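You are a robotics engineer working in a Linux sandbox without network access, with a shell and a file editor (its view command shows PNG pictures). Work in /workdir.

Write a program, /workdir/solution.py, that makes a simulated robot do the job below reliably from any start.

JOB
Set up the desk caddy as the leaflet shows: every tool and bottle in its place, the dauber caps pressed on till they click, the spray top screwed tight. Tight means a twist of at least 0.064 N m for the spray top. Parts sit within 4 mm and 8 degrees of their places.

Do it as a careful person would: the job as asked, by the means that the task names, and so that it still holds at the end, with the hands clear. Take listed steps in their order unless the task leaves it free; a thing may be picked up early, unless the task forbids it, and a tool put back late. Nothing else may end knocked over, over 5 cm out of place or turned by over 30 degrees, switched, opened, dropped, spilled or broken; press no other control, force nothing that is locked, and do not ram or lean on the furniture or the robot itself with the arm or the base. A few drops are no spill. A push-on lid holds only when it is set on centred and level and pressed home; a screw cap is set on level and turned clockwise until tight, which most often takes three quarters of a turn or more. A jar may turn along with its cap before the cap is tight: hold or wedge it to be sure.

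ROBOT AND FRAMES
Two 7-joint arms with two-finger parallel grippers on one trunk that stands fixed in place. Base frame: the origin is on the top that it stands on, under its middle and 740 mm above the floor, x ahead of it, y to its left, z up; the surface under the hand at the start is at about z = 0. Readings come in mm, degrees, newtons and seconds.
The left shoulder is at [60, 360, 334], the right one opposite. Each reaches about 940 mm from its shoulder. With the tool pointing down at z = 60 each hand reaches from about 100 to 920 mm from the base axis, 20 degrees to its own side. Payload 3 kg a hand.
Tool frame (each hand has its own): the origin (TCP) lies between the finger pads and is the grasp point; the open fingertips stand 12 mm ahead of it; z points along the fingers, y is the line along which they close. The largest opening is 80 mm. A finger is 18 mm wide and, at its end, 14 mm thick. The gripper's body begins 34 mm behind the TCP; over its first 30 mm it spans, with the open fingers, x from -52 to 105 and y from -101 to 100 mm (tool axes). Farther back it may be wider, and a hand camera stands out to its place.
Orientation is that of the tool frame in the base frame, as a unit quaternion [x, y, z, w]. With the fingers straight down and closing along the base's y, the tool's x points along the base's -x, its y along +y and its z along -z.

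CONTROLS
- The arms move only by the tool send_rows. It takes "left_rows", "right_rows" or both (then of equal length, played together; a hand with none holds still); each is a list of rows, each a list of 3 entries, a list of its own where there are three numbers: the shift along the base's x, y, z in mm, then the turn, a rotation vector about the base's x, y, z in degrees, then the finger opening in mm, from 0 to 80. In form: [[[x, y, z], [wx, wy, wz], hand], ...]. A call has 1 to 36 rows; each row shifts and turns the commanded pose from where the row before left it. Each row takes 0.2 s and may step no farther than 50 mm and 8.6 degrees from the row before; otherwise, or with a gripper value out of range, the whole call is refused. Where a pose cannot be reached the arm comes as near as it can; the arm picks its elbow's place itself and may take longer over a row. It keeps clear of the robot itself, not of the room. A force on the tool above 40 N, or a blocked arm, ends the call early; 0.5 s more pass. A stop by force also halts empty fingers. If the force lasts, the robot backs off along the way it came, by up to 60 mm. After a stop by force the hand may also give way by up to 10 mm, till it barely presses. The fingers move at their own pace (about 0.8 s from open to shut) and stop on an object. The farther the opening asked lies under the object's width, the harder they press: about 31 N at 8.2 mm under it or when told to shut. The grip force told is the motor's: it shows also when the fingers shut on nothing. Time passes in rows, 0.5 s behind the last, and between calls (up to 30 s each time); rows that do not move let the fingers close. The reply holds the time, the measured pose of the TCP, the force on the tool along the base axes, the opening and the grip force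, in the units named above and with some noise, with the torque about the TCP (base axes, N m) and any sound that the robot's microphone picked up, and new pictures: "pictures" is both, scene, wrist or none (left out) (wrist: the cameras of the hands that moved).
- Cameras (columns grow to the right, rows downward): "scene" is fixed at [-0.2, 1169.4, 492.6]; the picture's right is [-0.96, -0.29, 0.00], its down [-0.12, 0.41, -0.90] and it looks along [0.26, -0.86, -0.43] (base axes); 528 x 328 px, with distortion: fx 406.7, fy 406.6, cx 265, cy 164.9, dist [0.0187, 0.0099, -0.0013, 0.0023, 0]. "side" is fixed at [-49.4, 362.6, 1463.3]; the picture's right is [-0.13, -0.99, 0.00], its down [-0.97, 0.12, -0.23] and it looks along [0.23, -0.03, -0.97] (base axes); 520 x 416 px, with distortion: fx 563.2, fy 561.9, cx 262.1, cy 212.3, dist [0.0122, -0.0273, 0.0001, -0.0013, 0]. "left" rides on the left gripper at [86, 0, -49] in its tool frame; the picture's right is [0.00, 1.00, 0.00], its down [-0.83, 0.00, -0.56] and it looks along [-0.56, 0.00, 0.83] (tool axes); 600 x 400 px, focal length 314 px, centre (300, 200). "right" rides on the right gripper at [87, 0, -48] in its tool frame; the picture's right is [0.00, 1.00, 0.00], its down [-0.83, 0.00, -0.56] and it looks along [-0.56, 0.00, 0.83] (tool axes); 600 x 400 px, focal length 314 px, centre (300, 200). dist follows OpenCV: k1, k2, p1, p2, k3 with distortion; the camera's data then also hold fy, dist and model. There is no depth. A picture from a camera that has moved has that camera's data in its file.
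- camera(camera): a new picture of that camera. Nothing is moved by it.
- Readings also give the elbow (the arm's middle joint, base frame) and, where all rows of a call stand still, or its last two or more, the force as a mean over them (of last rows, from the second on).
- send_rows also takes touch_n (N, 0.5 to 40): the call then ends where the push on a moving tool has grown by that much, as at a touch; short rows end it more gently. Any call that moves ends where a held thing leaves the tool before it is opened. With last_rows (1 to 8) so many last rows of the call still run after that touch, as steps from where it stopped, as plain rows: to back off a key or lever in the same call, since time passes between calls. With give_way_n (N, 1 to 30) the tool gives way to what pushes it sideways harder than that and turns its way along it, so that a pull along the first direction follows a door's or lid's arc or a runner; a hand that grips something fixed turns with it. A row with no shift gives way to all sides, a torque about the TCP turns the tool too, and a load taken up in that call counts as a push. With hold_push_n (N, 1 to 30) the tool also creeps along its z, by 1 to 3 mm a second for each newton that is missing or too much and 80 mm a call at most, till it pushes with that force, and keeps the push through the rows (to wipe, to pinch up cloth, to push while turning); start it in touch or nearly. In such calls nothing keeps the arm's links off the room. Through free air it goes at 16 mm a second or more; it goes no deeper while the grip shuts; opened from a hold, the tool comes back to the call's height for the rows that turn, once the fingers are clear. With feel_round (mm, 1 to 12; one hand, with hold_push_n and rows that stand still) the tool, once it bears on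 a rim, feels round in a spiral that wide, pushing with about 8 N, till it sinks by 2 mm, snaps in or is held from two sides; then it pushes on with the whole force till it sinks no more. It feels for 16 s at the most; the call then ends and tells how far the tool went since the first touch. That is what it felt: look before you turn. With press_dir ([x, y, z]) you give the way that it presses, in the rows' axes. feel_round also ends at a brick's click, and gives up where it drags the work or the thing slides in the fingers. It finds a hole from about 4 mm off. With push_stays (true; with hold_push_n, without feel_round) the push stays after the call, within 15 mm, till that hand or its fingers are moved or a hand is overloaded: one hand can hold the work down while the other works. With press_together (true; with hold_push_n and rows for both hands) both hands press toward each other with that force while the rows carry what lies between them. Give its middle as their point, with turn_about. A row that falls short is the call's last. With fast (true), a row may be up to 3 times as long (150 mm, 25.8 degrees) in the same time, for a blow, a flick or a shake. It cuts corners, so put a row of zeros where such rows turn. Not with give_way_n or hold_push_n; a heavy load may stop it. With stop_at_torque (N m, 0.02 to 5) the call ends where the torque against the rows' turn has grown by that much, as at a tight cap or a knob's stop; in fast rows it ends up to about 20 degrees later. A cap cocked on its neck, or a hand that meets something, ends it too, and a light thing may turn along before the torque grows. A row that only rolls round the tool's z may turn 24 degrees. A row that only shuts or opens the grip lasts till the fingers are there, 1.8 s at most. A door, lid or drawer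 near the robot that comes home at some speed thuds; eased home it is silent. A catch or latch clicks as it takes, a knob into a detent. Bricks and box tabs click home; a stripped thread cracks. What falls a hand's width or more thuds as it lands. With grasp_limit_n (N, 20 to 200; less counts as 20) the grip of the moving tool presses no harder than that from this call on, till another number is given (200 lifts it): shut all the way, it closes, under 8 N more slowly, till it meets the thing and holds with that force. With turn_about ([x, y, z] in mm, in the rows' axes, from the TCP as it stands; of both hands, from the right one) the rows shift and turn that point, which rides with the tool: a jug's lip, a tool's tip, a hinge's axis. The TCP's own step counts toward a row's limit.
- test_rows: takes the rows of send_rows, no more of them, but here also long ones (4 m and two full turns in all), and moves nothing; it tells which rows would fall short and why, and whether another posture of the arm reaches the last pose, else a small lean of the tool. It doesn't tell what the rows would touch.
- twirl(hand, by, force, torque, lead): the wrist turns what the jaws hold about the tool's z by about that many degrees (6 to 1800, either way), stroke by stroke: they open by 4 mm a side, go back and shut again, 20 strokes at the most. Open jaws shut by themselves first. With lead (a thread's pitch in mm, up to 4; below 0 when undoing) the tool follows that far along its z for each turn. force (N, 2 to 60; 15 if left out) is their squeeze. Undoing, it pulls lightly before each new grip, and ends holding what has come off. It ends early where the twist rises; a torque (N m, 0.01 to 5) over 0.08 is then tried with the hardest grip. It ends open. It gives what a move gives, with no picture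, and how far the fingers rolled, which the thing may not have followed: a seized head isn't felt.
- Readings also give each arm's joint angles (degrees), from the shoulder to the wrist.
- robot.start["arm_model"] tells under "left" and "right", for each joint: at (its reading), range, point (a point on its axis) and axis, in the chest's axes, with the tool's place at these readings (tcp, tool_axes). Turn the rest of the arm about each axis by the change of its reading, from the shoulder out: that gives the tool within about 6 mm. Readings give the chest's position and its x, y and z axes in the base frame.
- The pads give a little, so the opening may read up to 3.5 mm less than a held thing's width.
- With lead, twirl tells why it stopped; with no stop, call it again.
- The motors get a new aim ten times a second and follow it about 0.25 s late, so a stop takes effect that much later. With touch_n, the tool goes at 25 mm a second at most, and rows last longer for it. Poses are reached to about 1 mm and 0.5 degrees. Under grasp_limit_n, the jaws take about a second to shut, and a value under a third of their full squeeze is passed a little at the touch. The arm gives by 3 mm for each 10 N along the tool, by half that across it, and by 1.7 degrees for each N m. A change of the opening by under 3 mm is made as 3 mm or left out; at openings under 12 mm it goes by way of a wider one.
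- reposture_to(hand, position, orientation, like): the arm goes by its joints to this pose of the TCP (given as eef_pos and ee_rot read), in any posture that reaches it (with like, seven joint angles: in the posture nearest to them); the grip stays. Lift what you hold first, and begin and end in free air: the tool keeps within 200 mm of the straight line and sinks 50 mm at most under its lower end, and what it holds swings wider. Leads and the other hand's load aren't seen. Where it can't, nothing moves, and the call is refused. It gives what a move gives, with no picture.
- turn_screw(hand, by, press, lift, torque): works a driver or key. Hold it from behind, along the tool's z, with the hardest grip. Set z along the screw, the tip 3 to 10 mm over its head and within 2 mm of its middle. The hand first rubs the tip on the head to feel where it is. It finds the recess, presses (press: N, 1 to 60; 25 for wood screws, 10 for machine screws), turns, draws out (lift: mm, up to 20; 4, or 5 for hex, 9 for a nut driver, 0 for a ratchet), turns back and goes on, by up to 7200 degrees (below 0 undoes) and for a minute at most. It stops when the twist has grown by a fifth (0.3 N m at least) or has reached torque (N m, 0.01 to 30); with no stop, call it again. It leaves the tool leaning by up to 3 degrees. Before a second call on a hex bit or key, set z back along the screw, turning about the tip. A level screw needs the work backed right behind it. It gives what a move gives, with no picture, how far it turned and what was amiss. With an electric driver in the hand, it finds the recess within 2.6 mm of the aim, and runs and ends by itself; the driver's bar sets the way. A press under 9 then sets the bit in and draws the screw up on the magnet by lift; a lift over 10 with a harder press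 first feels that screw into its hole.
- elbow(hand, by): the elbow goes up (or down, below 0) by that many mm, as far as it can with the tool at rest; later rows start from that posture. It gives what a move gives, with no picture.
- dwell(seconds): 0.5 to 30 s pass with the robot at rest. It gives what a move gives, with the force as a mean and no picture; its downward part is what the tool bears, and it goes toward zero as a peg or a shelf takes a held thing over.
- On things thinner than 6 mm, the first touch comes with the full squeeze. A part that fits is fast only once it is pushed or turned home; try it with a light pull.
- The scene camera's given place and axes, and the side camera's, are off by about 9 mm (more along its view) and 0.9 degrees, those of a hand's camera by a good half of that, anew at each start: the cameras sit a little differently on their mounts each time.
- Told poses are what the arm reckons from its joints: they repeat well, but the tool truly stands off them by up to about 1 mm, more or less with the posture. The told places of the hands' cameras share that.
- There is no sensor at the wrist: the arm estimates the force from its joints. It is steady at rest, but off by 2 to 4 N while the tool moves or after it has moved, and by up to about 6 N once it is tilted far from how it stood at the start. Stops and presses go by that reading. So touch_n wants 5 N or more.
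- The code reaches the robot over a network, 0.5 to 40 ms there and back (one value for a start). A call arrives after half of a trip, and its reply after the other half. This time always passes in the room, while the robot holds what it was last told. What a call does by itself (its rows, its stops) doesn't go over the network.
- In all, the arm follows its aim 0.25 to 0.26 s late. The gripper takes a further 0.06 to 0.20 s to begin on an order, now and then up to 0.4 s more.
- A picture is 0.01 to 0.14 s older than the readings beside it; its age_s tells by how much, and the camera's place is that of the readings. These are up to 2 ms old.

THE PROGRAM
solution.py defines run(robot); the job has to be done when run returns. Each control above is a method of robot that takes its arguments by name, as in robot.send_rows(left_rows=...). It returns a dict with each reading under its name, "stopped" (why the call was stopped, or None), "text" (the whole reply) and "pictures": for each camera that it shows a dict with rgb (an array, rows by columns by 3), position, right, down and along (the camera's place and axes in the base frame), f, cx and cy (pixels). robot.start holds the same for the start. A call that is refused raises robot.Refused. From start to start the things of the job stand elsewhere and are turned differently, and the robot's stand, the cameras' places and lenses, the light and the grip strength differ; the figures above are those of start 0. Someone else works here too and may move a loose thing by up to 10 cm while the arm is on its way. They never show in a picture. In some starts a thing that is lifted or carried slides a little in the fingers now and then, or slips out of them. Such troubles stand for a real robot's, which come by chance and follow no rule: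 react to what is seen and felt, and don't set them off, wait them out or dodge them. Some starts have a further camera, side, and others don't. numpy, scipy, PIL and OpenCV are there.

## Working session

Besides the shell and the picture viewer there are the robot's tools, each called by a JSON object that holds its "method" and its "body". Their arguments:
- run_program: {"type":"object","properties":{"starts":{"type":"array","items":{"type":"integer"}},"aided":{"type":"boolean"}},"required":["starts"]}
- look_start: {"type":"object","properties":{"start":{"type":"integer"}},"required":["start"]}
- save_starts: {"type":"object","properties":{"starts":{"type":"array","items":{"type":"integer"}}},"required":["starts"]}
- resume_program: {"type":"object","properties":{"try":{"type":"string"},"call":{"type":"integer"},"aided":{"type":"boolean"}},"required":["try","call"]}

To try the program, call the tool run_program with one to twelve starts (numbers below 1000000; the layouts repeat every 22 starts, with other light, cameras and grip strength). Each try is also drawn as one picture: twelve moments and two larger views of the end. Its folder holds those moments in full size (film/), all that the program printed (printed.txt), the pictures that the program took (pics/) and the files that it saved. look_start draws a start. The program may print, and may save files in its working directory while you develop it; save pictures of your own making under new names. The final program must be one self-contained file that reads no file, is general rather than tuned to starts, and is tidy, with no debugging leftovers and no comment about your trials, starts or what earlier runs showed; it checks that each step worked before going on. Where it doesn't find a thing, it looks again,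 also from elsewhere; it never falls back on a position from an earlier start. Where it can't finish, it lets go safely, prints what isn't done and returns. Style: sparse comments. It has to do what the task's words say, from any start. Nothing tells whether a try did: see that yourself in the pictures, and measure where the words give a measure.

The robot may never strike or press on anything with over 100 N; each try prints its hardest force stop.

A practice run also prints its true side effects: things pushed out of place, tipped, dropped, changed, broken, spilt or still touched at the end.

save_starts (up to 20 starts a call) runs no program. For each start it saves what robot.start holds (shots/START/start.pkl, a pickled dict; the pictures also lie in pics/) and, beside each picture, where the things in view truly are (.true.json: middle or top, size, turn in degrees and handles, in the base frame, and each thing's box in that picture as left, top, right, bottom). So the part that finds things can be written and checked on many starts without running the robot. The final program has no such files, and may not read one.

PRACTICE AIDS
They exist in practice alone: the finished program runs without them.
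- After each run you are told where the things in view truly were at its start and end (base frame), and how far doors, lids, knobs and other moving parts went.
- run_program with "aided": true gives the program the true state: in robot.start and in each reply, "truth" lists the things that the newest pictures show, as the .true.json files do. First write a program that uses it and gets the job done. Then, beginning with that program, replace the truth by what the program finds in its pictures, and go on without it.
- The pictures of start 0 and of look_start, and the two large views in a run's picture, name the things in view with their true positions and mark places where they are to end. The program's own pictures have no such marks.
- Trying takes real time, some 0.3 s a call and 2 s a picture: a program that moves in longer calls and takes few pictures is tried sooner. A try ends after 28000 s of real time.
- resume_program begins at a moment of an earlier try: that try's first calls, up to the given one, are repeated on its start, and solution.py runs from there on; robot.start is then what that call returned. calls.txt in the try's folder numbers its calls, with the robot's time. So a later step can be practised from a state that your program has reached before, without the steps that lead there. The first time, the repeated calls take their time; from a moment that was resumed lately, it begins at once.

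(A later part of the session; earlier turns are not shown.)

```bash
cd /workdir && cat src/60_plan.py
```

```text
# ---------------------------------------------------------------- planning

Route = namedtuple("Route", "cost station rise swings sink")
Pick = namedtuple("Pick", "cost arm grip stations")

TOOLS = (*CUP_HOLES, "ruler", "creaser")
# heights at which a thing may be gripped, the best first, and headings of the hand
HOLDS = {
    **{name: ((55, 63, 48), (0,)) for name in DAUBERS},
    "spritz bottle": ((51, 57, 80, 75, 42), (0,)), "mister": ((66, 76, 54), (0,)), "scrubber": ((46, 39), (0,)),
    "dome brush": ((38,), (0,)), "cap": ((14, 9.5), (0,)), "spray top": ((13.5, 8), (0,)),
    "cup": ((62, 52), (0, 180, 20, -20, 160, 200, 40, -40, 140, 220)), "divider": ((68, 56), (0,)),
    "glue pen": ((88, 94, 102, 108, 60, 45, 37), (0,)), "detail brush": ((88, 94, 102, 60, 45, 37), (0,)),
    "mop brush": ((88, 94, 104, 116, 70, 50, 37), (0,)), "ruler": ((80, 60, 120, 134, 42, 24), (90, 270, 0, 180)),
    "creaser": ((80, 60, 100, 106, 42, 24), (90, 270, 0, 180)),
}
# how far from upright a thing rights itself when it is let go
RIGHTING = {"spray top": 28, "cap": 28}
REST_COST, LAY_COST, PASS_COST = 12.0, 34.0, 9.0
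MEETING_GAP, HOVER, FAR_COST = 120, 24, 2.0
BARE = Relief(np.zeros(GRID_SIZE, np.float32))


def make_grip(shape, pose, cost=0.0, firm=True):
    """The grip with the tool at this pose in the thing's frame, or None if the hand doesn't fit round it there."""
    points = pose.inv()(shape.points[::3])
    x, y, z = abs(points[:, 0]), abs(points[:, 1]), points[:, 2]
    pads = (x < 9) & (z > -6) & (z < 12)
    if not pads.any() or within(PALM, points[z < -30], 3).any():
        return None
    width = 2 * y[pads].max()
    touched = shape.points[::3][pads & (2 * y > width - 1.2)]
    if firm and (np.ptp(touched[:, 2]) < 4 or (2 * y[(x < 11) & (z < 0)] > width + 2).any()):
        return None
    return grip_at(shape, pose, width, cost)


@cache
def grips_of(kind):
    shape, (heights, spins) = SHAPES[kind], HOLDS[kind]
    shifts = [(0, 0, 0), (0, 4, 1), (0, 8, 3)]
    if shape.height < 40:
        shifts += [(aside, back, price + 4) for _, back, price in shifts for aside in (-5, 5)]
    grips = []
    for (rank, height), spin, lean in product(enumerate(heights), spins, np.arange(-90, 91, 7.5)):
        for aside, back, price in shifts + [(0, 11, 8)] * int(abs(lean) == 90):
            pose = Pose(UP * height, tool_axes(spin, lean)).nudged((aside, 0, -back, 0, 0, 0))
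            price += rank / 3 + abs(lean) / (60 if kind in TOOLS else 18) + 1.5 * bool(lean % 15) + (spin % 90 > 0)
            grips.append(make_grip(shape, pose, price))
    if shape.height < 40:
        grips += [make_grip(shape, Pose(shape.centre, tool_axes(0, 90) @ rz(roll)).nudged((0, 0, -5, 0, 0, 0)), 10, False)
                  for roll in (90, -90)]
    return sorted(filter(None, grips), key=lambda grip: grip.cost)


def spins_of(thing):
    """The turns about its own axis that leave a thing as it was."""
    return rz(np.arange(0, 360, 15.0 if thing.shape.order == 0 else 180.0 if thing.kind == "divider" else 360.0))


def levelled(thing, pose):
    """The same pose, with a round thing spun so that its x lies level."""
    if thing.shape.order or pose.tilt() < 20:
        return pose
    return Pose(pose.p, rz(heading(pose.R[:, 2]) + 90) @ rx(pose.tilt()))


def hover_over(thing, pose, grip):
    """How far the hand has to rise from a grip for its fingertips to be above the thing."""
    return float(np.clip(pose(thing.shape.corners)[:, 2].max() + 20 - pose(grip.pose.p)[2], 20, 60))


def alike(p, R, tool):
    return (norm(p - tool.p) < 20) & ((R * tool.R).sum((-1, -2)) > 2.86)


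def ball_gaps(a, b, mine, theirs):
    gaps = norm(a[:, mine, None] - b[:, None, theirs]) - BALL_RADII[mine, None] - BALL_RADII[theirs]
    return gaps.min((1, 2))


def hands_fit(one, other):
    """Whether two hands can have these grips at once, and come and go."""
    if not -0.75 < one.pose.R[:, 2] @ other.pose.R[:, 2] < 0.55:
        return False
    for a, b in ((one, other), (other, one)):
        cloud = (a.pose.inv() @ b.pose)(np.vstack([PALM_CLOUD, finger_cloud(b.opening)])[::2])
        if within(np.vstack([PALM, finger_boxes(a.opening)]), cloud, 14).any():
            return False
    return True


class Planner:
    def __init__(self, world, arms):
        self.world, self.arms = world, arms
        self.barred = []

    def other(self, arm):
        return next(other for other in self.arms if other is not arm)

    def free_arms(self):
        return [arm for arm in self.arms if not arm.held]

    def room(self, p, R, opening, relief):
        """The price of the narrowest gap between the hand at each pose and what stands around."""
        cost, k = np.full(len(p), np.inf), np.flatnonzero(R[:, 2, 2] < 0.1)
        axes, origin = R.transpose(0, 2, 1).astype(np.float32), p[:, None].astype(np.float32)
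        for margin, price in ((2, 8), (4, 3), (8, 1), (14, 0)):
            for cloud, side, above in ((finger_cloud(opening), margin, 0.4 + margin / 20), (PALM_CLOUD, margin + 4, margin + 2)):
                points = cloud @ axes[k] + origin[k]
                k = k[(points[..., 2] - relief.height(points, side) > above).all(1)]
            cost[k] = price
        return cost

    def crowding(self, arm, balls, beside, hands_meet=False):
        """The price of being near the other arm in this posture."""
        theirs, every = self.other(arm).chain.balls(beside[None]), BALL_LINKS >= 0
        gap = np.minimum(ball_gaps(balls, theirs, (BALL_LINKS >= 3) & ~IN_HAND, every),
                         ball_gaps(balls, theirs, IN_HAND, ~IN_HAND if hands_meet else every))
        return np.where(gap > 18, np.maximum(0, 65 - gap) / 8 + 4 * (gap < 42), np.inf)

    def strain(self, arm, q, relief, beside=None, hands_meet=False):
        """The price of each posture for being near a joint's end, the room or the other arm, parked if not beside it."""
        other, balls = self.other(arm), arm.chain.balls(q)
        gap = ball_gaps(balls, balls, BALL_LINKS >= 5, BALL_LINKS <= 2)
        for size, margin in ((BALL_RADII < 50, 54), (BALL_RADII >= 50, 66)):
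            k = size & (BALL_LINKS >= 4) & ~IN_HAND
            gap = np.minimum(gap, (balls[:, k, 2] - 0.9 * BALL_RADII[k] - relief.height(balls[:, k], margin)).min(1))
        slack = arm.chain.slack(q)
        cost = self.crowding(arm, balls, other.berth.posture if beside is None else beside, hands_meet)
        k = np.flatnonzero((cost > FAR_COST) & (beside is None))
        cost[k] = np.minimum(cost[k], FAR_COST + self.crowding(arm, balls[k], other.far_berth.posture))
        cost += np.maximum(0, 20 - slack) / 6 + np.maximum(0, 40 - gap) / 12 + abs(q[:, 2]) / 150
        cost += np.maximum(0, abs(q[:, 4]) - 100) / 20
        return np.where((slack > 2) & (gap > 5), cost, np.inf)

    def stations(self, arm, p, R, opening, relief, rise, cost=0.0, beside=None):
        """Those of the tool's poses that the arm can take and rise from, by their index, the best first."""
        cost = cost + self.room(p, R, opening, relief)
        for barred_arm, tool in self.barred:
            cost[(barred_arm is arm) & alike(p, R, tool)] = np.inf
        k = np.flatnonzero(np.isfinite(cost) & (norm(p - 150 * R[:, :, 2] - arm.chain.shoulder) < 830))
        if not len(k):
            return {}
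        q, ok = arm.chain.postures(p[k], R[k])
        k, q = np.repeat(k, ok.sum(1)), q[ok]
        if not len(k):
            return {}
        high, ok = arm.chain.solve(q, p[k] + rise * UP, R[k], 5)
        strain = np.maximum(*(self.strain(arm, v, relief, beside) for v in (q, high))) + np.where(ok, 0, np.inf)
        best = {}
        for i in np.argsort(cost[k] + strain):
            if np.isfinite(strain[i]):
                best.setdefault(k[i], Station(cost[k[i]] + strain[i], Pose(p[k[i]], R[k[i]]), q[i], strain[i]))
        return best

    def stations_for(self, arm, thing, pose, grip, relief, rise, level=False):
        R = pose.R @ spins_of(thing)
        p, R = pose.p + R @ grip.pose.p, R @ grip.pose.R
        cost = np.where(abs(R[:, 2, 1]) > 0.3, np.inf, 6 * abs(R[:, 2, 1])) if level else 0.0
        return list(self.stations(arm, p, R, grip.opening, relief, rise, cost).values())

    def viewpoints(self, arm, target, distances, taken=(), alone=True):
        """Stations from which the hand's camera looks at a point, unlike the views already taken.

        distances: the best and the farthest. If the arm isn't alone, it looks past the other from the side."""
        other, u = self.other(arm), DICE.uniform(-1, 1, (500, 5))
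        R = tool_axes(180 * u[:, 0], 28 + 60 * u[:, 1])
        aside = u[:, 2:4] ** 3 * (0.25, 0.4)
        ray = np.einsum("nij,nj->ni", R @ EYE.R, unit(np.c_[aside, np.ones(len(u))]))
        far = np.interp(u[:, 4] ** 2, (0, 1), distances)
        eye, slant = target - far[:, None] * ray, np.degrees(np.arccos(-ray[:, 2]))
        cost = abs(slant - (0 if alone else 50)) / 25 + (far - distances[0]) / 60 + 4 * norm(aside)
        for view in taken:
            cost += 6 * np.exp(-(norm(ray - unit(target - view.pose.p)) / 0.55) ** 2)
        relief = self.world.relief(other.held)
        cost += 6 * relief.hides(np.tile(target + 15 * UP, (len(u), 1)), eye)
        if not alone:
            offsets = other.chain.balls(other.posture[None])[0] - target
            along = np.clip(-ray @ offsets.T, 0, far[:, None])
            gap = (norm(offsets + along[..., None] * ray[:, None]) - BALL_RADII).min(1)
            cost += np.where(gap > 0, np.maximum(0, 40 - gap) / 10, np.inf)
        relief, beside = Relief(relief.widened[0] + 25), None if alone else other.posture
        return list(self.stations(arm, eye - R @ EYE.p, R, 80, relief, 10, cost, beside).values())

    def press_points(self, arm, top):
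        """Stations with the shut fingertips on a point."""
        yaw, lean = (v.ravel() for v in np.meshgrid(np.arange(0, 360, 15.0), (0.0, 15.0, -15.0, 30.0, -30.0)))
        R = tool_axes(yaw, lean)
        p = top - np.einsum("nij,nj->ni", R, np.c_[-9 * np.sign(lean), 0 * lean, 12 + 0 * lean])
        return list(self.stations(arm, p + 3 * UP, R, 0, self.world.relief(), 20, abs(lean) / 4).values())

    def push_points(self, arm, thing, shift):
        """Stations with the shut fingertips behind a thing, from which they can push it along by this shift."""
        way, points = unit(shift), thing.pose(thing.shape.corners)
        spin, lean = (v.ravel() for v in np.meshgrid(np.arange(0, 360, 30.0), np.arange(-45, 46, 15.0)))
        R = tool_axes(heading(way) + spin, lean)
        tips = finger_cloud(0) @ R.transpose(0, 2, 1)
        z = points[:, 2].min() + 2.5 - tips[..., 2].min(1)
        ahead = np.where(tips[..., 2] + z[:, None] < points[:, 2].max() + 3, tips @ way, -np.inf).max(1)
        rear = thing.centre + way * (((points - thing.centre) @ way).min() - 7)
        p = (rear - ahead[:, None] * way - 8 * R[:, :, 2]) * (1, 1, 0) + z[:, None] * UP
        p -= way * np.maximum(0, -8 * R[:, :, 2] @ way)[:, None]
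        others, cost = self.world.relief(thing), abs(lean) / 15 + 2.0 * (spin % 90 > 0)
        cost += np.max([self.room(p + share * shift, R, 0, others) for share in (0.25, 0.5, 0.75)], 0)
        ends = self.stations(arm, p + shift, R, 0, others, 40, cost)
        cost = np.array([ends[k].cost if k in ends else np.inf for k in range(len(p))])
        return list(self.stations(arm, p, R, 0, self.world.relief(), 40, cost).values())

    def meeting(self, giver, grip, taken, back):
        """Stations in the air for a hand-over, each that far back along its fingers, or None."""
        taker, relief = self.other(giver), self.world.relief(giver.held)
        a, b = grip.pose.R[:, 2], taken.pose.R[:, 2]
        own = np.c_[unit(np.cross(a + b, a - b)), unit(b - a), unit(a + b)]
        u = DICE.uniform(-1, 1, (240, 6))
        R = rz(90 * (giver.side - 1) + 50 * u[:, 0]) @ ry(60 * u[:, 1]) @ rx(25 * u[:, 2]) @ DOWN @ own.T
        p = (430, 0, 290) + (90, 130, 90) * u[:, 3:] - R @ (grip.pose.p + taken.pose.p) / 2
        load = giver.held.shape.points[::60] @ R.transpose(0, 2, 1) + p[:, None]
        cost = np.where((load[..., 2] > relief.height(load, 24) + 50).all(1), u[:, 5], np.inf)
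        ends = []
        for arm, tool in ((giver, grip.pose), (taker, taken.pose)):
            ends.append(self.stations(arm, p + R @ tool.p, R @ tool.R, 80, relief, 10, cost))
            cost = np.where(np.isin(np.arange(len(p)), list(ends[0])), 0, np.inf)
        for k in sorted(ends[1], key=lambda k: ends[0][k].cost + ends[1][k].cost)[:20]:
            pair = []
            for arm, mine, theirs in ((giver, ends[0][k], ends[1][k]), (taker, ends[1][k], ends[0][k])):
                tool = backed(mine.tool, back)
                q, ok = arm.chain.solve(mine.posture[None], tool.p[None], tool.R[None], 8)
                strain = self.strain(arm, np.vstack([mine.posture, q]), relief, theirs.posture, True).max()
                if ok[0] and strain < 4 and not any(x is arm and norm(t.p - tool.p) < 8 for x, t in self.barred):
                    pair.append(Station(0.0, tool, q[0], 0.0))
            if len(pair) == 2:
                return pair
        return None

    def low_routes(self, arm, stations, hover, cloud, relief):
        """Ways by rows, no higher than need be."""
        start, share = arm.pose, np.linspace(0, 1, 13)
        routes, paths = [], []
        for station in stations:
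            goal = station.tool
            short = twist(goal.R @ start.R.T)
            for sweep in (short, short - 360 * np.sign(short)):
                if abs(sweep) > 300:
                    continue
                R = rz(sweep * share) @ rotmat(share[:, None] * rotvec(rz(-sweep) @ goal.R @ start.R.T)) @ start.R
                around = cloud @ R.transpose(0, 2, 1)
                for bulge in (0, 90, 200, -90):
                    p = start.p + share[:, None] * (goal.raised(hover).p - start.p)
                    p[:, 0] += bulge * np.sin(np.pi * share)
                    needs = [((relief.height(around + p[:, None], margin) - around[..., 2]).max() + 22, price)
                             for margin, price in ((24, 0), (8, 2), (4, 5))]
                    price, cruise = min((price + need / 60, need) for need, price in needs)
                    if cruise < 480:
                        p[:, 2] = np.maximum(p[:, 2], cruise)
                        cost = station.cost - station.strain + price + abs(sweep) / 150 + abs(bulge) / 120
                        across = [Pose(*pose) for pose in zip(p, R)]
                        routes.append(Route(cost, station, [across[0], *across, across[-1], goal.raised(hover)], (), ()))
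                        paths.append([start.towards(across[0], 0.5), *across,
                                      *(across[-1].towards(goal, s) for s in (0.35, 0.7, 1))])
        if not routes:
            return []
        q, strain = np.tile(arm.posture, (len(routes), 1)), []
        for poses in zip(*paths):
            q, ok = arm.chain.solve(q, np.array([a.p for a in poses]), np.array([a.R for a in poses]), 4)
            strain.append(self.strain(arm, q, relief, self.other(arm).posture) + np.where(ok, 0, np.inf))
        strain = 0.7 * strain[-1] + 0.3 * np.max(strain, 0)
        return [route._replace(cost=route.cost + s) for route, s in zip(routes, strain) if np.isfinite(s)]

    def clear_swings(self, arm, a, b, cloud, relief, level):
        """Which of the straight ways by the joints, from the postures a to b, keep clear and keep the load so level."""
        a, b = np.broadcast_arrays(np.atleast_2d(a), np.atleast_2d(b))
        k, up = np.arange(len(a)), arm.pose.R[2]
        for share in np.arange(1, 23) * 14 % 23 / 23:
            if len(k):
                q = a[k] + share * (b - a)[k]
                p, R = arm.chain.tool(q)
                points = cloud @ R.transpose(0, 2, 1) + p[:, None]
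                clear = (points[..., 2] - relief.height(points, 24) > 40).all(1) & (R[:, 2] @ up > level)
                k = k[clear & np.isfinite(self.strain(arm, q, relief, self.other(arm).posture))]
        return np.isin(np.arange(len(a)), k)

    def perches(self, arm, pose, posture, cloud, relief):
        """Ways by rows from this pose to several heights, straight up or else aside and leaning, with their last posture."""
        outward = unit((pose.p - arm.chain.shoulder) * (1, 1, 0))
        heights = np.unique(np.maximum(pose.p[2], (170, 240, 300, 360, 420)))
        asides = [out * outward for out in (0, 70, 150, -90)] + [rz(way) @ outward * 200 for way in (45, -45, 0)]
        bends = [(0, 0), (50, 0), *product((0, 40), (20, -20, 40, -40))]
        lift, lean, end = map(np.array, zip(*((*bend, pose.at_height(z).p + aside)
                                              for bend, z, aside in product(bends, heights, asides))))
        q, k, knee = np.tile(posture, (len(end), 1)), np.arange(len(end)), pose.p + lift[:, None] * UP
        for share in (0, 0.1, 0.2, 0.35, 0.5, 0.75, 1):
            p, R = (knee + share * (end - knee))[k], turn(np.cross(outward, UP), share * lean[k]) @ pose.R
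            q[k], ok = arm.chain.solve(q[k], p, R, 4)
            points = cloud @ R.transpose(0, 2, 1) + p[:, None]
            ok &= (points[..., 2] > relief.height(points, 8) + 8).all(1) | (norm((p - pose.p)[:, :2]) + abs(share * lean[k]) < 1)
            ok &= np.isfinite(self.strain(arm, q[k], relief, self.other(arm).posture))
            k = k[ok | (norm(end - pose.p) + lift < 1)[k]]
        first = {end[i, 2]: i for i in k[::-1]}
        return [([Pose(knee[i], pose.R), Pose(end[i], turn(np.cross(outward, UP), lean[i]) @ pose.R)], q[i])
                for _, i in sorted(first.items())]

    def swings(self, arm, a, b, cloud, relief, level, straight):
        """Postures by way of which the arm gets from one to another, or None."""
        def clear(one, other):
            return self.clear_swings(arm, one, other, cloud, relief, level)

        if straight:
            return [b] if clear(a, b)[0] else None
        u = DICE.random((2, 160, 1))
        vias = a + (1.2 * u[0] - 0.1) * (b - a)
        raised = vias * (1, 0, 0, 0, 0, 0, 1) + (0, -20, 0, 135, 0, 65, 0) + np.outer(vias[:, 2], (0.7, 0, 0, 0, 0, 0, 0))
        vias += np.sqrt(u[1]) * (raised - vias) + DICE.normal(0, 10, vias.shape)
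        vias = vias[arm.chain.slack(vias) > 8]
        first, last = vias[clear(a, vias)], vias[clear(vias, b)]
        ways = [[via, b] for via in first[clear(first, b)]]
        if not ways and len(first) and len(last):
            first, last = DICE.choice(first, 200), DICE.choice(last, 200)
            ways = [[one, other, b] for one, other, ok in zip(first, last, clear(first, last)) if ok]
        return min(ways, key=lambda way: norm(np.diff([a, *way], axis=0)).sum(), default=None)

    def high_route(self, arm, rises, station, hover, cloud, relief, roundabout):
        """A way by the joints, above everything, which ends in the station's own posture."""
        pairs = product(rises, self.perches(arm, station.tool.raised(hover), station.posture, cloud, relief))
        pairs = sorted(pairs, key=lambda pair: sum(abs(path[-1].p[2] - 250) for path, _ in pair))
        for straight in (True, False)[roundabout:]:
            for (rise, a), (sink, b) in pairs if straight else pairs[::-max(1, len(pairs) // 3)]:
                upright = min(pose.R[2] @ arm.pose.R[2] for pose in (rise[-1], sink[-1]))
                way = self.swings(arm, a, b, cloud, relief, min(0.6, upright - 0.3) if arm.held else -2, straight)
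                if way:
                    stops = [stop for leg in pairwise([a, *way]) for stop in arm.chain.hops(*leg)]
                    cost = station.cost + (10 if arm.held else 4) + len(stops)
                    return Route(cost, station, rise, stops, [*sink[::-1], station.tool.raised(hover)])
        return None

    def routes(self, arm, stations, hover, opening, roundabout, swinging):
        relief, cloud, now = self.world.relief(arm.held), arm.cloud(opening)[::2], arm.pose.R
        near = sorted(stations, key=lambda s: s.cost + norm(rotvec(s.tool.R @ now.T)) / 120)[:5 if swinging else 30]
        routes, rises = self.low_routes(arm, near, hover, cloud, relief), None
        for station in stations[:3 * swinging]:
            if station.cost + 5 < min((route.cost for route in routes), default=np.inf) or roundabout:
                rises = rises or self.perches(arm, arm.pose, arm.posture, cloud, relief)
                routes += filter(None, [self.high_route(arm, rises, station, hover, cloud, relief, roundabout)])
        return sorted(routes, key=lambda route: route.cost)


class Errand:
    """The ways of bringing one thing to its seat: straight, from hand to hand, or with a rest on the desk.

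    Without a seat, the thing only goes to a free spot."""

    def __init__(self, planner, thing, seat=None, relief=None):
        self.planner, self.thing, self.seat = planner, thing, seat
        self.relief = relief or planner.world.relief(thing)
        self.grips = grips_of(thing.kind)
        self.known = {}

    def recall(self, key, work):
            self.known[key] = work()

    def seatings(self, arm, grip):
        askew = grip.pose.R[2, 2] > -0.98 or norm(grip.pose.p[:2]) > 3
        if not self.seat or (self.thing.kind == "spray top" and askew):
            return []
        return self.recall((arm.name, grip), lambda: self.planner.stations_for(
            arm, self.thing, self.seat, grip, self.relief, SEATS[self.thing.name].depth + HOVER))

    def seating_cost(self, arm, grip):
        stations = self.seatings(arm, grip)
        return stations[0].cost if stations else np.inf

    def takers(self, arm, relayed=False):
        """The grips that this arm can take the thing over with, to seat it or to hand it back, with their cost."""
        def priced():
            if relayed:
                grips = [grip for grip in self.grips if grip.cost < 3.6 and abs(grip.pose.R[2, 2]) < 0.1]
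                costs = [self.passing_cost(arm, grip, False) for grip in grips]
            else:
                grips = [grip for grip in self.grips if grip.cost < 5.5]
                costs = [self.seating_cost(arm, grip) for grip in grips]
            pairs = [(grip.cost + cost, grip) for grip, cost in zip(grips, costs) if np.isfinite(cost)]
            return sorted(pairs, key=lambda pair: pair[0])[:60]

        return self.recall((arm.name, relayed), priced)

    def passes(self, arm, grip, relays=True):
        """Grips for the other hand to take the thing over with, the best first."""
        for relayed in (False, True)[:1 + relays] if self.seat and self.thing.kind in TOOLS else ():
            for (cost, taker), spin in product(self.takers(self.planner.other(arm), relayed), spins_of(self.thing)[::3]):
                turned = taker._replace(pose=Pose(R=spin) @ taker.pose)
                if hands_fit(grip, turned):
                    yield cost + PASS_COST, turned

    def passing_cost(self, arm, grip, relays=True):
        return next(self.passes(arm, grip, relays), (np.inf,))[0]

    def rest_poses(self):
        """Poses over the origin in which the thing may be put down, with their cost and the pose that it ends in."""
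        shape, slant = self.thing.shape, RIGHTING.get(self.thing.kind, 0)
        poses = [(REST_COST if tilt == 0 else LAY_COST, shape.resting(tilt), shape.resting(tilt)) for tilt in shape.rests]
        poses += [(REST_COST + tilt / 10, shape.resting(tilt), shape.resting(0)) for tilt in (slant / 2, slant) if slant]
        if self.thing.kind == "divider":
            return []
        return sorted(poses, key=lambda pose: pose[0])

    def rest_choices(self, grip):
        choices = []
        for cost, pose, end in self.rest_poses():
            R = pose.R @ spins_of(self.thing)
            p, R = pose.p + R @ grip.pose.p, R @ grip.pose.R
            room = self.planner.room(p, R, grip.opening, BARE) + np.where(abs(R[:, 2, 1]) > 0.3, np.inf, 0)
            if np.isfinite(room).any():
                choices.append((cost + room.min(), pose, end))
        return sorted(choices, key=lambda choice: choice[0])

    def resting_cost(self, grip):
        return min((choice[0] for choice in self.rest_choices(grip)), default=np.inf)

    def freedom(self):
        """How far each cell of the desk is from the nearest other thing."""
        return cv2.distanceTransform((self.relief.widened[0] == 0).astype(np.uint8), cv2.DIST_L2, 3) * CELL

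    def free_spots(self):
        """Places on the desk with room around them, the best first."""
        spots = np.mgrid[160:560:20, -600:800:20, 0:1].reshape(3, -1).T.astype(float)
        room = self.freedom()[cells(spots)] - self.thing.shape.reach
        way = norm(spots - self.thing.centre * (1, 1, 0)) + norm(spots - self.planner.world["caddy"].pose.p)
        cost = np.where(room > 20, np.maximum(0, 110 - room) / 10 + way / 300, np.inf)
        while np.isfinite(cost).any():
            spot = spots[cost.argmin()]
            yield spot
            cost[norm(spots - spot) < 70] = np.inf

    def rest(self, arm, grip):
        """Stations for putting the thing down so that it can go on from there, with its pose then, or None."""
        options = []
        for (_, pose, end), spot in product(self.rest_choices(grip)[:2], islice(self.free_spots(), 10)):
            for yaw in (0,) if pose.tilt() < 1 and not self.thing.shape.order else range(0, 360, 45):
                at = flat_pose(*spot, yaw)
                stations = self.planner.stations_for(arm, self.thing, at @ pose, grip, self.relief, 40, True)
                if stations:
                    options.append((stations[0].cost + len(options) / 6, stations, at @ pose, at @ end))
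            if len(options) > 30:
                break
        best = np.inf, None
        for cost, stations, pose, end in sorted(options, key=lambda option: option[0])[:12]:
            if cost + 2 < best[0]:
                cost += min(self.pick(end, end.tilt() > 20).cost, 200) if self.seat else 0
                best = min(best, (cost, (stations, pose)), key=lambda option: option[0])
        return best[1]

    def pick_stations(self, arm, pose, grip):
        return self.planner.stations_for(arm, self.thing, pose, grip, self.relief, hover_over(self.thing, pose, grip), True)

    def pick(self, supposed=None, relays=True):
        """The arm, the grip and the stations with which the best whole way begins, from its pose or a supposed one."""
        pose = levelled(self.thing, supposed or self.thing.pose)
        best, options = Pick(np.inf, None, None, []), []
        for grip, arm in product(self.grips, self.planner.arms if supposed else self.planner.free_arms()):
            cost = grip.cost + 0.7 * arm.parked
            stations = self.pick_stations(arm, pose, grip) if cost < best.cost - 1 else None
            if stations:
                options.append(Pick(cost + stations[0].cost, arm, grip, stations))
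                onward = self.seating_cost(arm, grip) if self.seat else self.resting_cost(grip) - REST_COST
                best = min(best, options[-1]._replace(cost=options[-1].cost + onward), key=lambda pick: pick.cost)
        for option in sorted(options, key=lambda pick: pick.cost)[:60] if relays and self.seat else ():
            if option.cost + PASS_COST + 3 < best.cost:
                onward = min(self.resting_cost(option.grip), self.passing_cost(option.arm, option.grip))
                best = min(best, option._replace(cost=option.cost + onward), key=lambda pick: pick.cost)
        return best

    def within_reach(self):
        pose = levelled(self.thing, self.thing.pose)
        return any(self.pick_stations(arm, pose, grip) for grip, arm in product(self.grips, self.planner.arms))

    def shove(self):
        """An arm, its stations and the shift that push the thing to where a hand gets at it, or None."""
        thing, free, options = self.thing, self.freedom(), []
        points = thing.pose(thing.shape.points[::10])
        for way, length in product(rz(np.arange(0, 360, 15.0))[:, :, 0], (40, 80, 120)):
            swept = points + way * np.linspace(8, length + 15, 12)[:, None, None]
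            if (swept[..., 2] > self.relief.height(swept) - 1.5).all():
                rolls = norm(np.cross(way, thing.pose.R[:, 2])) * (thing.pose.tilt() > 20 and not thing.shape.order)
                options.append((4 * rolls + length / 40 - min(free[cells(swept[-1])].min(), 60) / 15, length * way))
        for (_, shift), arm in product(sorted(options, key=lambda option: option[0]), self.planner.free_arms()):
            stations = self.planner.push_points(arm, thing, shift)
            if stations and self.pick(thing.pose.shifted(shift - 7 * unit(shift))).arm:
                return arm, stations, shift
        return None
```

```bash
cd /workdir && cat src/70_pilot.py src/75_lookout.py
```

```text
# ---------------------------------------------------------------- getting about

class Pilot:
    def __init__(self, planner):
        self.planner = planner

    def change_berth(self, arm, berth):
        if not arm.swing(berth.tool, berth.posture) and not arm.at(berth):
            arc = [arm.station_towards(bearing * arm.side).tool for bearing in range(70, 151, 20)]
            arc = arc[1:] if berth is arm.far_berth else arc[-2::-1]
            if arm.can_glide(*arc):
                arm.glide(*arc)

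    def park(self, arm, far=False):
        if not arm.parked:
            self.travel(arm, [arm.berth], alone=False)
        berth = arm.far_berth if far else arm.berth
        if abs(arm.posture - berth.posture).max() > 15:
            self.change_berth(arm, berth)

    def make_way(self, arm, stations):
        """Parks the other arm, and this one first if that is needed for it."""
        other = self.planner.other(arm)
        balls = arm.chain.balls(np.array([arm.posture, *(station.posture for station in stations[:2])]))
        near, far = (self.planner.crowding(arm, balls, berth.posture) for berth in (other.berth, other.far_berth))
        for order in ([], [arm]):
            with suppress(NoWay):
                for first in order:
                    self.park(first)
                return self.park(other, far=(near > far + FAR_COST).any())

    def travel(self, arm, stations, hover=0.0, opening=None, alone=True):
        """Takes the hand to hover over the best of these stations that it finds a way to, and gives that station."""
        if alone and stations:
            self.make_way(arm, stations)
        if arm.at(arm.far_berth):
            self.change_berth(arm, arm.berth)
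        swinging = True
        for attempt in range(7):
            routes = self.planner.routes(arm, stations, hover, opening, attempt > 0, swinging)[:6]
            route = next((route for route in routes
                          if arm.can_glide(*route.rise, *([] if route.swings else [route.station.tool]))), None)
            if route:
                arm.glide(*route.rise, opening=opening)
                if not route.swings:
                    return route.station
                if all(arm.swing(*stop, 3) for stop in route.swings) and arm.can_glide(*route.sink, route.station.tool):
                    arm.glide(*route.sink, opening=opening)
                    return route.station
            failed = [route.station] if route else stations[:3 * swinging]
            self.planner.barred += [(arm, station.tool) for station in failed]
            stations = [s for s in stations if not any(alike(s.tool.p, s.tool.R, bad.tool) for bad in failed)] or stations
            swinging = not swinging
        raise NoWay(f"the {arm.name} hand finds no way there")
# ---------------------------------------------------------------- looking

CERTAIN, SURE, LIKELY = 0.45, 0.38, 0.15
SURVEY = [(440, y) for y in (665, 475, 285, 95)] + [(200, y) for y in (95, 285, 475, 665)]


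def around(point, by):
    return np.maximum(point[:2] - by, DESK[0]), np.minimum(point[:2] + by, DESK[1])


class Lookout:
    def __init__(self, pilot):
        self.pilot, self.planner = pilot, pilot.planner
        self.world, self.arms = self.planner.world, self.planner.arms

    def backdrop(self, arm):
        """The robot's own parts, where this arm's camera might take them for something else."""
        screens = arm.link_screens()[:16] + self.planner.other(arm).link_screens()
        return screens + [part.corners.reshape(-1, 3) for part in SHAPES["mast"].parts]

    def survey(self, scatter=0):
        """Pictures of the whole desk from above, by one arm after the other."""
        views = []
        for arm in self.arms:
            for x, y in SURVEY + DICE.uniform(-scatter, scatter, (len(SURVEY), 2)):
                for yaw in (0, -35, 35, -70):
                    R = tool_axes(yaw * arm.side, 34)
                    tool = Pose((x, y * arm.side, 420) - R @ EYE.p, R)
                    q, ok = (v[0] for v in arm.chain.postures(tool.p[None], R[None]))
                    ok &= arm.chain.slack(q) > 4
                    if ok.any() and arm.swing(tool, q[ok.argmax()]):
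                        views.append(arm.look().without(*self.backdrop(arm), edge=1))
                        break
            arm.swing(arm.berth.tool, arm.berth.posture)
        return views

    def look_at(self, point, distances, taken=(), arms=None, alone=True):
        """A new view of a point, by the free hand that has it easiest."""
        options = []
        for arm in arms or self.planner.free_arms():
            stations = self.planner.viewpoints(arm, point, distances, taken, alone)
            if stations:
                options.append((stations[0].cost + 2 * arm.parked, arm, stations))
        if not options:
            raise NoWay("there is nowhere to look from")
        _, arm, stations = min(options, key=lambda option: option[0])
        self.pilot.travel(arm, stations, opening=80, alone=alone)
        return arm.look()

    def calibrate(self, views, *slacks):
        caddy, cameras = self.world["caddy"], [arm.camera for arm in self.arms]
        for slack in slacks:
            caddy.pose, _ = fit(caddy.shape, caddy.pose, views, (10, 10, 0, 0, 0, 5), slack=slack, cameras=cameras)
            for camera in cameras:
                place_by_fingers([view for view in views if view.camera is camera][:8])

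    def take_stock(self):
        """Finds the caddy, learns on it how the cameras sit, and finds all the rest."""
        world, caddy = self.world, self.world["caddy"]
        for arm in self.arms:
            arm.glide(arm.pose.at_height(380))
        for arm in self.arms:
            arm.swing(arm.berth.tool, arm.berth.posture)
        for scatter in (0, 50):
            views = self.survey(scatter)
            if self.find_caddy(views):
                break
        else:
            raise Setback("the caddy is nowhere to be seen")
        world.map_clutter(views)
        self.find_leaflet(views)
        for arm in self.arms[::-1]:
            close = []
            for _ in range(2):
                with suppress(NoWay):
                    close.append(self.look_at(caddy.pose(UP * 30), (240, 460), close, [arm]))
            views += close
            self.calibrate(views, 3, 1.5)
        self.find_all(views)

    def find_caddy(self, views):
        world, caddy = self.world, self.world["caddy"]
        caddy.pose, sure = world.find(caddy, views)
        if sure > LIKELY:
            self.calibrate(views, 10, 6)
            either_way = [world.settle(caddy, caddy.pose @ flat_pose(0, 0, 0, yaw), views, BARE, 14)[0] for yaw in (0, 180)]
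            caddy.pose, sure = max((world.settle(caddy, pose, views, BARE) for pose in either_way), key=lambda found: found[1])
            self.calibrate(views, 6, 3, 2)
        return sure > 0.25

    def find_leaflet(self, views):
        leaflet, y = self.world["leaflet"], self.world["caddy"].pose.p[1]
        pose, sure = self.world.find(leaflet, views, ((400, y - 300), (800, y + 300)))
        if sure > 0.2:
            leaflet.pose, self.world.wall = pose, pose(leaflet.shape.corners)[:, 0].max()

    def find_all(self, views):
        world = self.world
        for name in (*STANDS, "cup", *WELLS, *CAPS, "spray top"):
            thing = world[name]
            if thing.pose is None:
                pose, sure = world.find(thing, views, shape=LOADED.get(name))
                thing.pose = pose if sure > SURE else None
                for rider, place in STANDS.get(name, {}).items() if thing.pose else ():
                    pose, sure = world.settle(world[rider], thing.pose @ place, views, world.relief(clutter=False), 2)
                    if sure > LIKELY:
                        world[rider].pose, world[rider].host = pose, thing
        world.map_clutter(views)
        for thing in world.things.values():
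            if thing.pose is not None and thing.name != "leaflet":
                world.explain_clutter(thing)

    def sight(self, thing, views, enough=CERTAIN):
        """Tells whether the views show the thing about where it should be, and notes exactly where."""
        relief = self.world.relief(thing, clutter=False)
        pose, sure = self.world.settle(thing, thing.pose, views, relief)
        if not sure:
            # With no clear edge in sight, the colours have to tell.
            like, seen = self.world.likeness(thing, thing.pose, views, relief)
            pose, sure = thing.pose, 0.6 * like * (seen > 0.1)
        if sure > enough:
            self.world.move(thing, pose)
            thing.doubted = False
            if thing.kind == "cup" and thing.seated and abs(twist(pose.R @ self.world.seat(thing).R.T)) > 6:
                thing.host = None
        return sure > enough

    def audit(self, view):
        """Notes what the view should show and doesn't."""
        world = self.world
        for thing in world.things.values():
            loose = thing.host is None and thing.pose is not None and all(arm.held is not thing for arm in self.arms)
            if loose and thing.name != "leaflet" and norm(thing.centre - view.pose.p) < 450:
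                like, seen = world.likeness(thing, thing.pose, [view], world.relief(thing, clutter=False))
                thing.doubted |= bool(seen > 0.2 and like < LIKELY)

    def spot(self, thing, views, area):
        """Looks for a thing in the views: where it was, on its stand, or standing or lying anywhere in the area."""
        world = self.world
        if thing.pose is not None:
            if self.sight(thing, views):
                return True
            stand = thing.host if thing.host and thing.host.name in STANDS else None
            if stand and self.spot(stand, views, area) and self.sight(thing, views, LIKELY):
                return True
        best, sure = None, SURE
        for floor, tilt in product((0, 30, 14, FLOOR) if thing.name in SEATS else (0,), thing.shape.rests):
            shape = LOADED.get(thing.name) if thing.pose is None else None
            pose, surer = world.find(thing, views, area, [thing.shape.resting(tilt, floor)], shape)
            if surer > sure:
                best, sure = pose, surer + 0.03
        if thing.pose is not None and self.sight(thing, views, LIKELY if best is None else sure - 0.1):
            return True
        if best is not None:
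            world.place(thing, best)
        return best is not None

    def seek(self, thing):
        """Looks for a thing from several sides where it was last or should be, then all over the desk."""
        world = self.world
        for name, load in STANDS.items():
            if thing.name in load and thing.pose is None and thing.last_place is None:
                if world[name].pose is None:
                    self.seek(world[name])
                thing.pose, thing.host = world[name].pose @ load[thing.name], world[name]
        views, near = [], thing.last_place if thing.pose is None else thing.centre
        for reach in (150, 200, 300) if near is not None else ():
            with suppress(NoWay):
                views.append(self.look_at(near * (1, 1, 0), (120 + reach, 300 + reach), views))
            if len(views) > 1 and self.spot(thing, views, around(near, reach + thing.shape.reach)):
                for other in world.things.values():
                    if other.doubted:
                        self.sight(other, views)
                return
        for arm in self.arms:
            self.pilot.park(arm)
        if not self.spot(thing, self.survey(50), DESK):
            world.lose(thing, near)
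            raise Impasse(f"the {thing.name} is nowhere to be seen")

    def check_hold(self, arm, views):
        """Measures how the thing sits in the fingers. The hand's own camera can only suspect that it has slid."""
        thing, (hold, level), own = arm.held, arm.taken, views[0].camera is arm.camera
        frame, relief = arm.pose @ level, self.world.relief(thing, *self.world.riders(thing), clutter=False)
        if own and thing.kind in TOOLS:
            return

        def fitted(pose, sigma):
            pose, support = fit(thing.shape, pose, views, sigma, frame, relief.hides, 2.0 if own else 3.0)
            return pose, support * self.world.likeness(thing, pose, views, relief)[0]

        pose, sure = fitted(arm.pose @ hold, (0.4, 0.2, 0.6, 0.3, 0.4, 0.3) if own else (2, 1.5, 2, 0.7, 1.5, 0.7))
        slid, _ = polish(thing.shape, pose, views, (10, 0.5, 10, 0.5, 8, 0.5), frame, rounds=7, count=200)
        slid, surer = fitted(slid, (3, 0.2 if own else 1.5, 3, 0.3, 3, 0.3))
        far = norm(slid(thing.shape.corners) - pose(thing.shape.corners)).max() > 4
        arm.slid = arm.pose.inv() @ slid if far and surer > sure + (0.12 if own else 0.04) else None
        if arm.slid and (not own or arm.balks > 1):
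            pose, sure, arm.taken, arm.slid = slid, surer, (arm.slid, level), None
        if sure < 0.1 and arm.width < 2:
            raise Dropped(arm)
        arm.hold, thing.pose = arm.pose.inv() @ pose, pose

    def caddy_in(self, views, held):
        """The caddy's pose as these views have it, with their cameras' errors."""
        caddy = self.world["caddy"]
        hidden = self.world.relief(held, caddy, clutter=False).hides
        views = [view.without(held.pose(held.shape.points[::5])) for view in views]
        return fit(caddy.shape, caddy.pose, views, (2, 2, 1, 0.3, 0.3, 1), hidden=hidden, slack=2.0)[0]

    def witness(self, arm):
        """Views by the other hand of what this one holds over its seat, brought in line with each other."""
        views, other = [], self.planner.other(arm)
        other.trail.clear()
        for _ in range(3):
            with suppress(NoWay):
                if len(views) < 2:
                    view = self.look_at(arm.held.pose.p, (220, 520), views, [other], alone=False)
                    views.append(view.without(*arm.screens(), edge=3))
        other.retrace()
        for view in views[1:]:
            view.told = self.caddy_in(views[:1], arm.held) @ self.caddy_in([view], arm.held).inv() @ view.told
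        return views

    def sight_seat(self, thing, views):
        """Where the held thing belongs, as these views show it, or None if they don't."""
        world, caddy = self.world, self.world["caddy"]
        host, views = world[SEATS[thing.name].host], [view.without(thing.pose(thing.shape.points[::5])) for view in views]
        if not self.sight(caddy, views, LIKELY):
            return None
        pose = self.caddy_in(views, thing)
        if host is not caddy:
            relief, sigma = world.relief(thing, host, clutter=False), (1, 1, 0.1, 0.05, 0.05, 3 * host.shape.order)
            pose = fit(host.shape, pose @ caddy.pose.inv() @ host.pose, views, sigma, hidden=relief.hides, slack=2)[0]
            like, seen = world.likeness(host, pose, views, relief)
            if seen > 0.05 and like < LIKELY:
                return None
        seat = pose @ SEATS[thing.name].place
        return flat_pose(*seat.p, twist(seat.R))

    def inspect(self):
        """Looks the caddy over, and doubts what doesn't show in its seat."""
        world, views = self.world, []
        for _ in range(3):
            with suppress(NoWay):
                views.append(self.look_at(world["caddy"].pose(UP * 40), (280, 420), views))
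        for thing in world.things.values():
            if thing.seated:
                like, seen = world.likeness(thing, thing.pose, views, world.relief(thing, clutter=False))
                thing.doubted = bool(seen > 0.1 and like < 2 * LIKELY)
```

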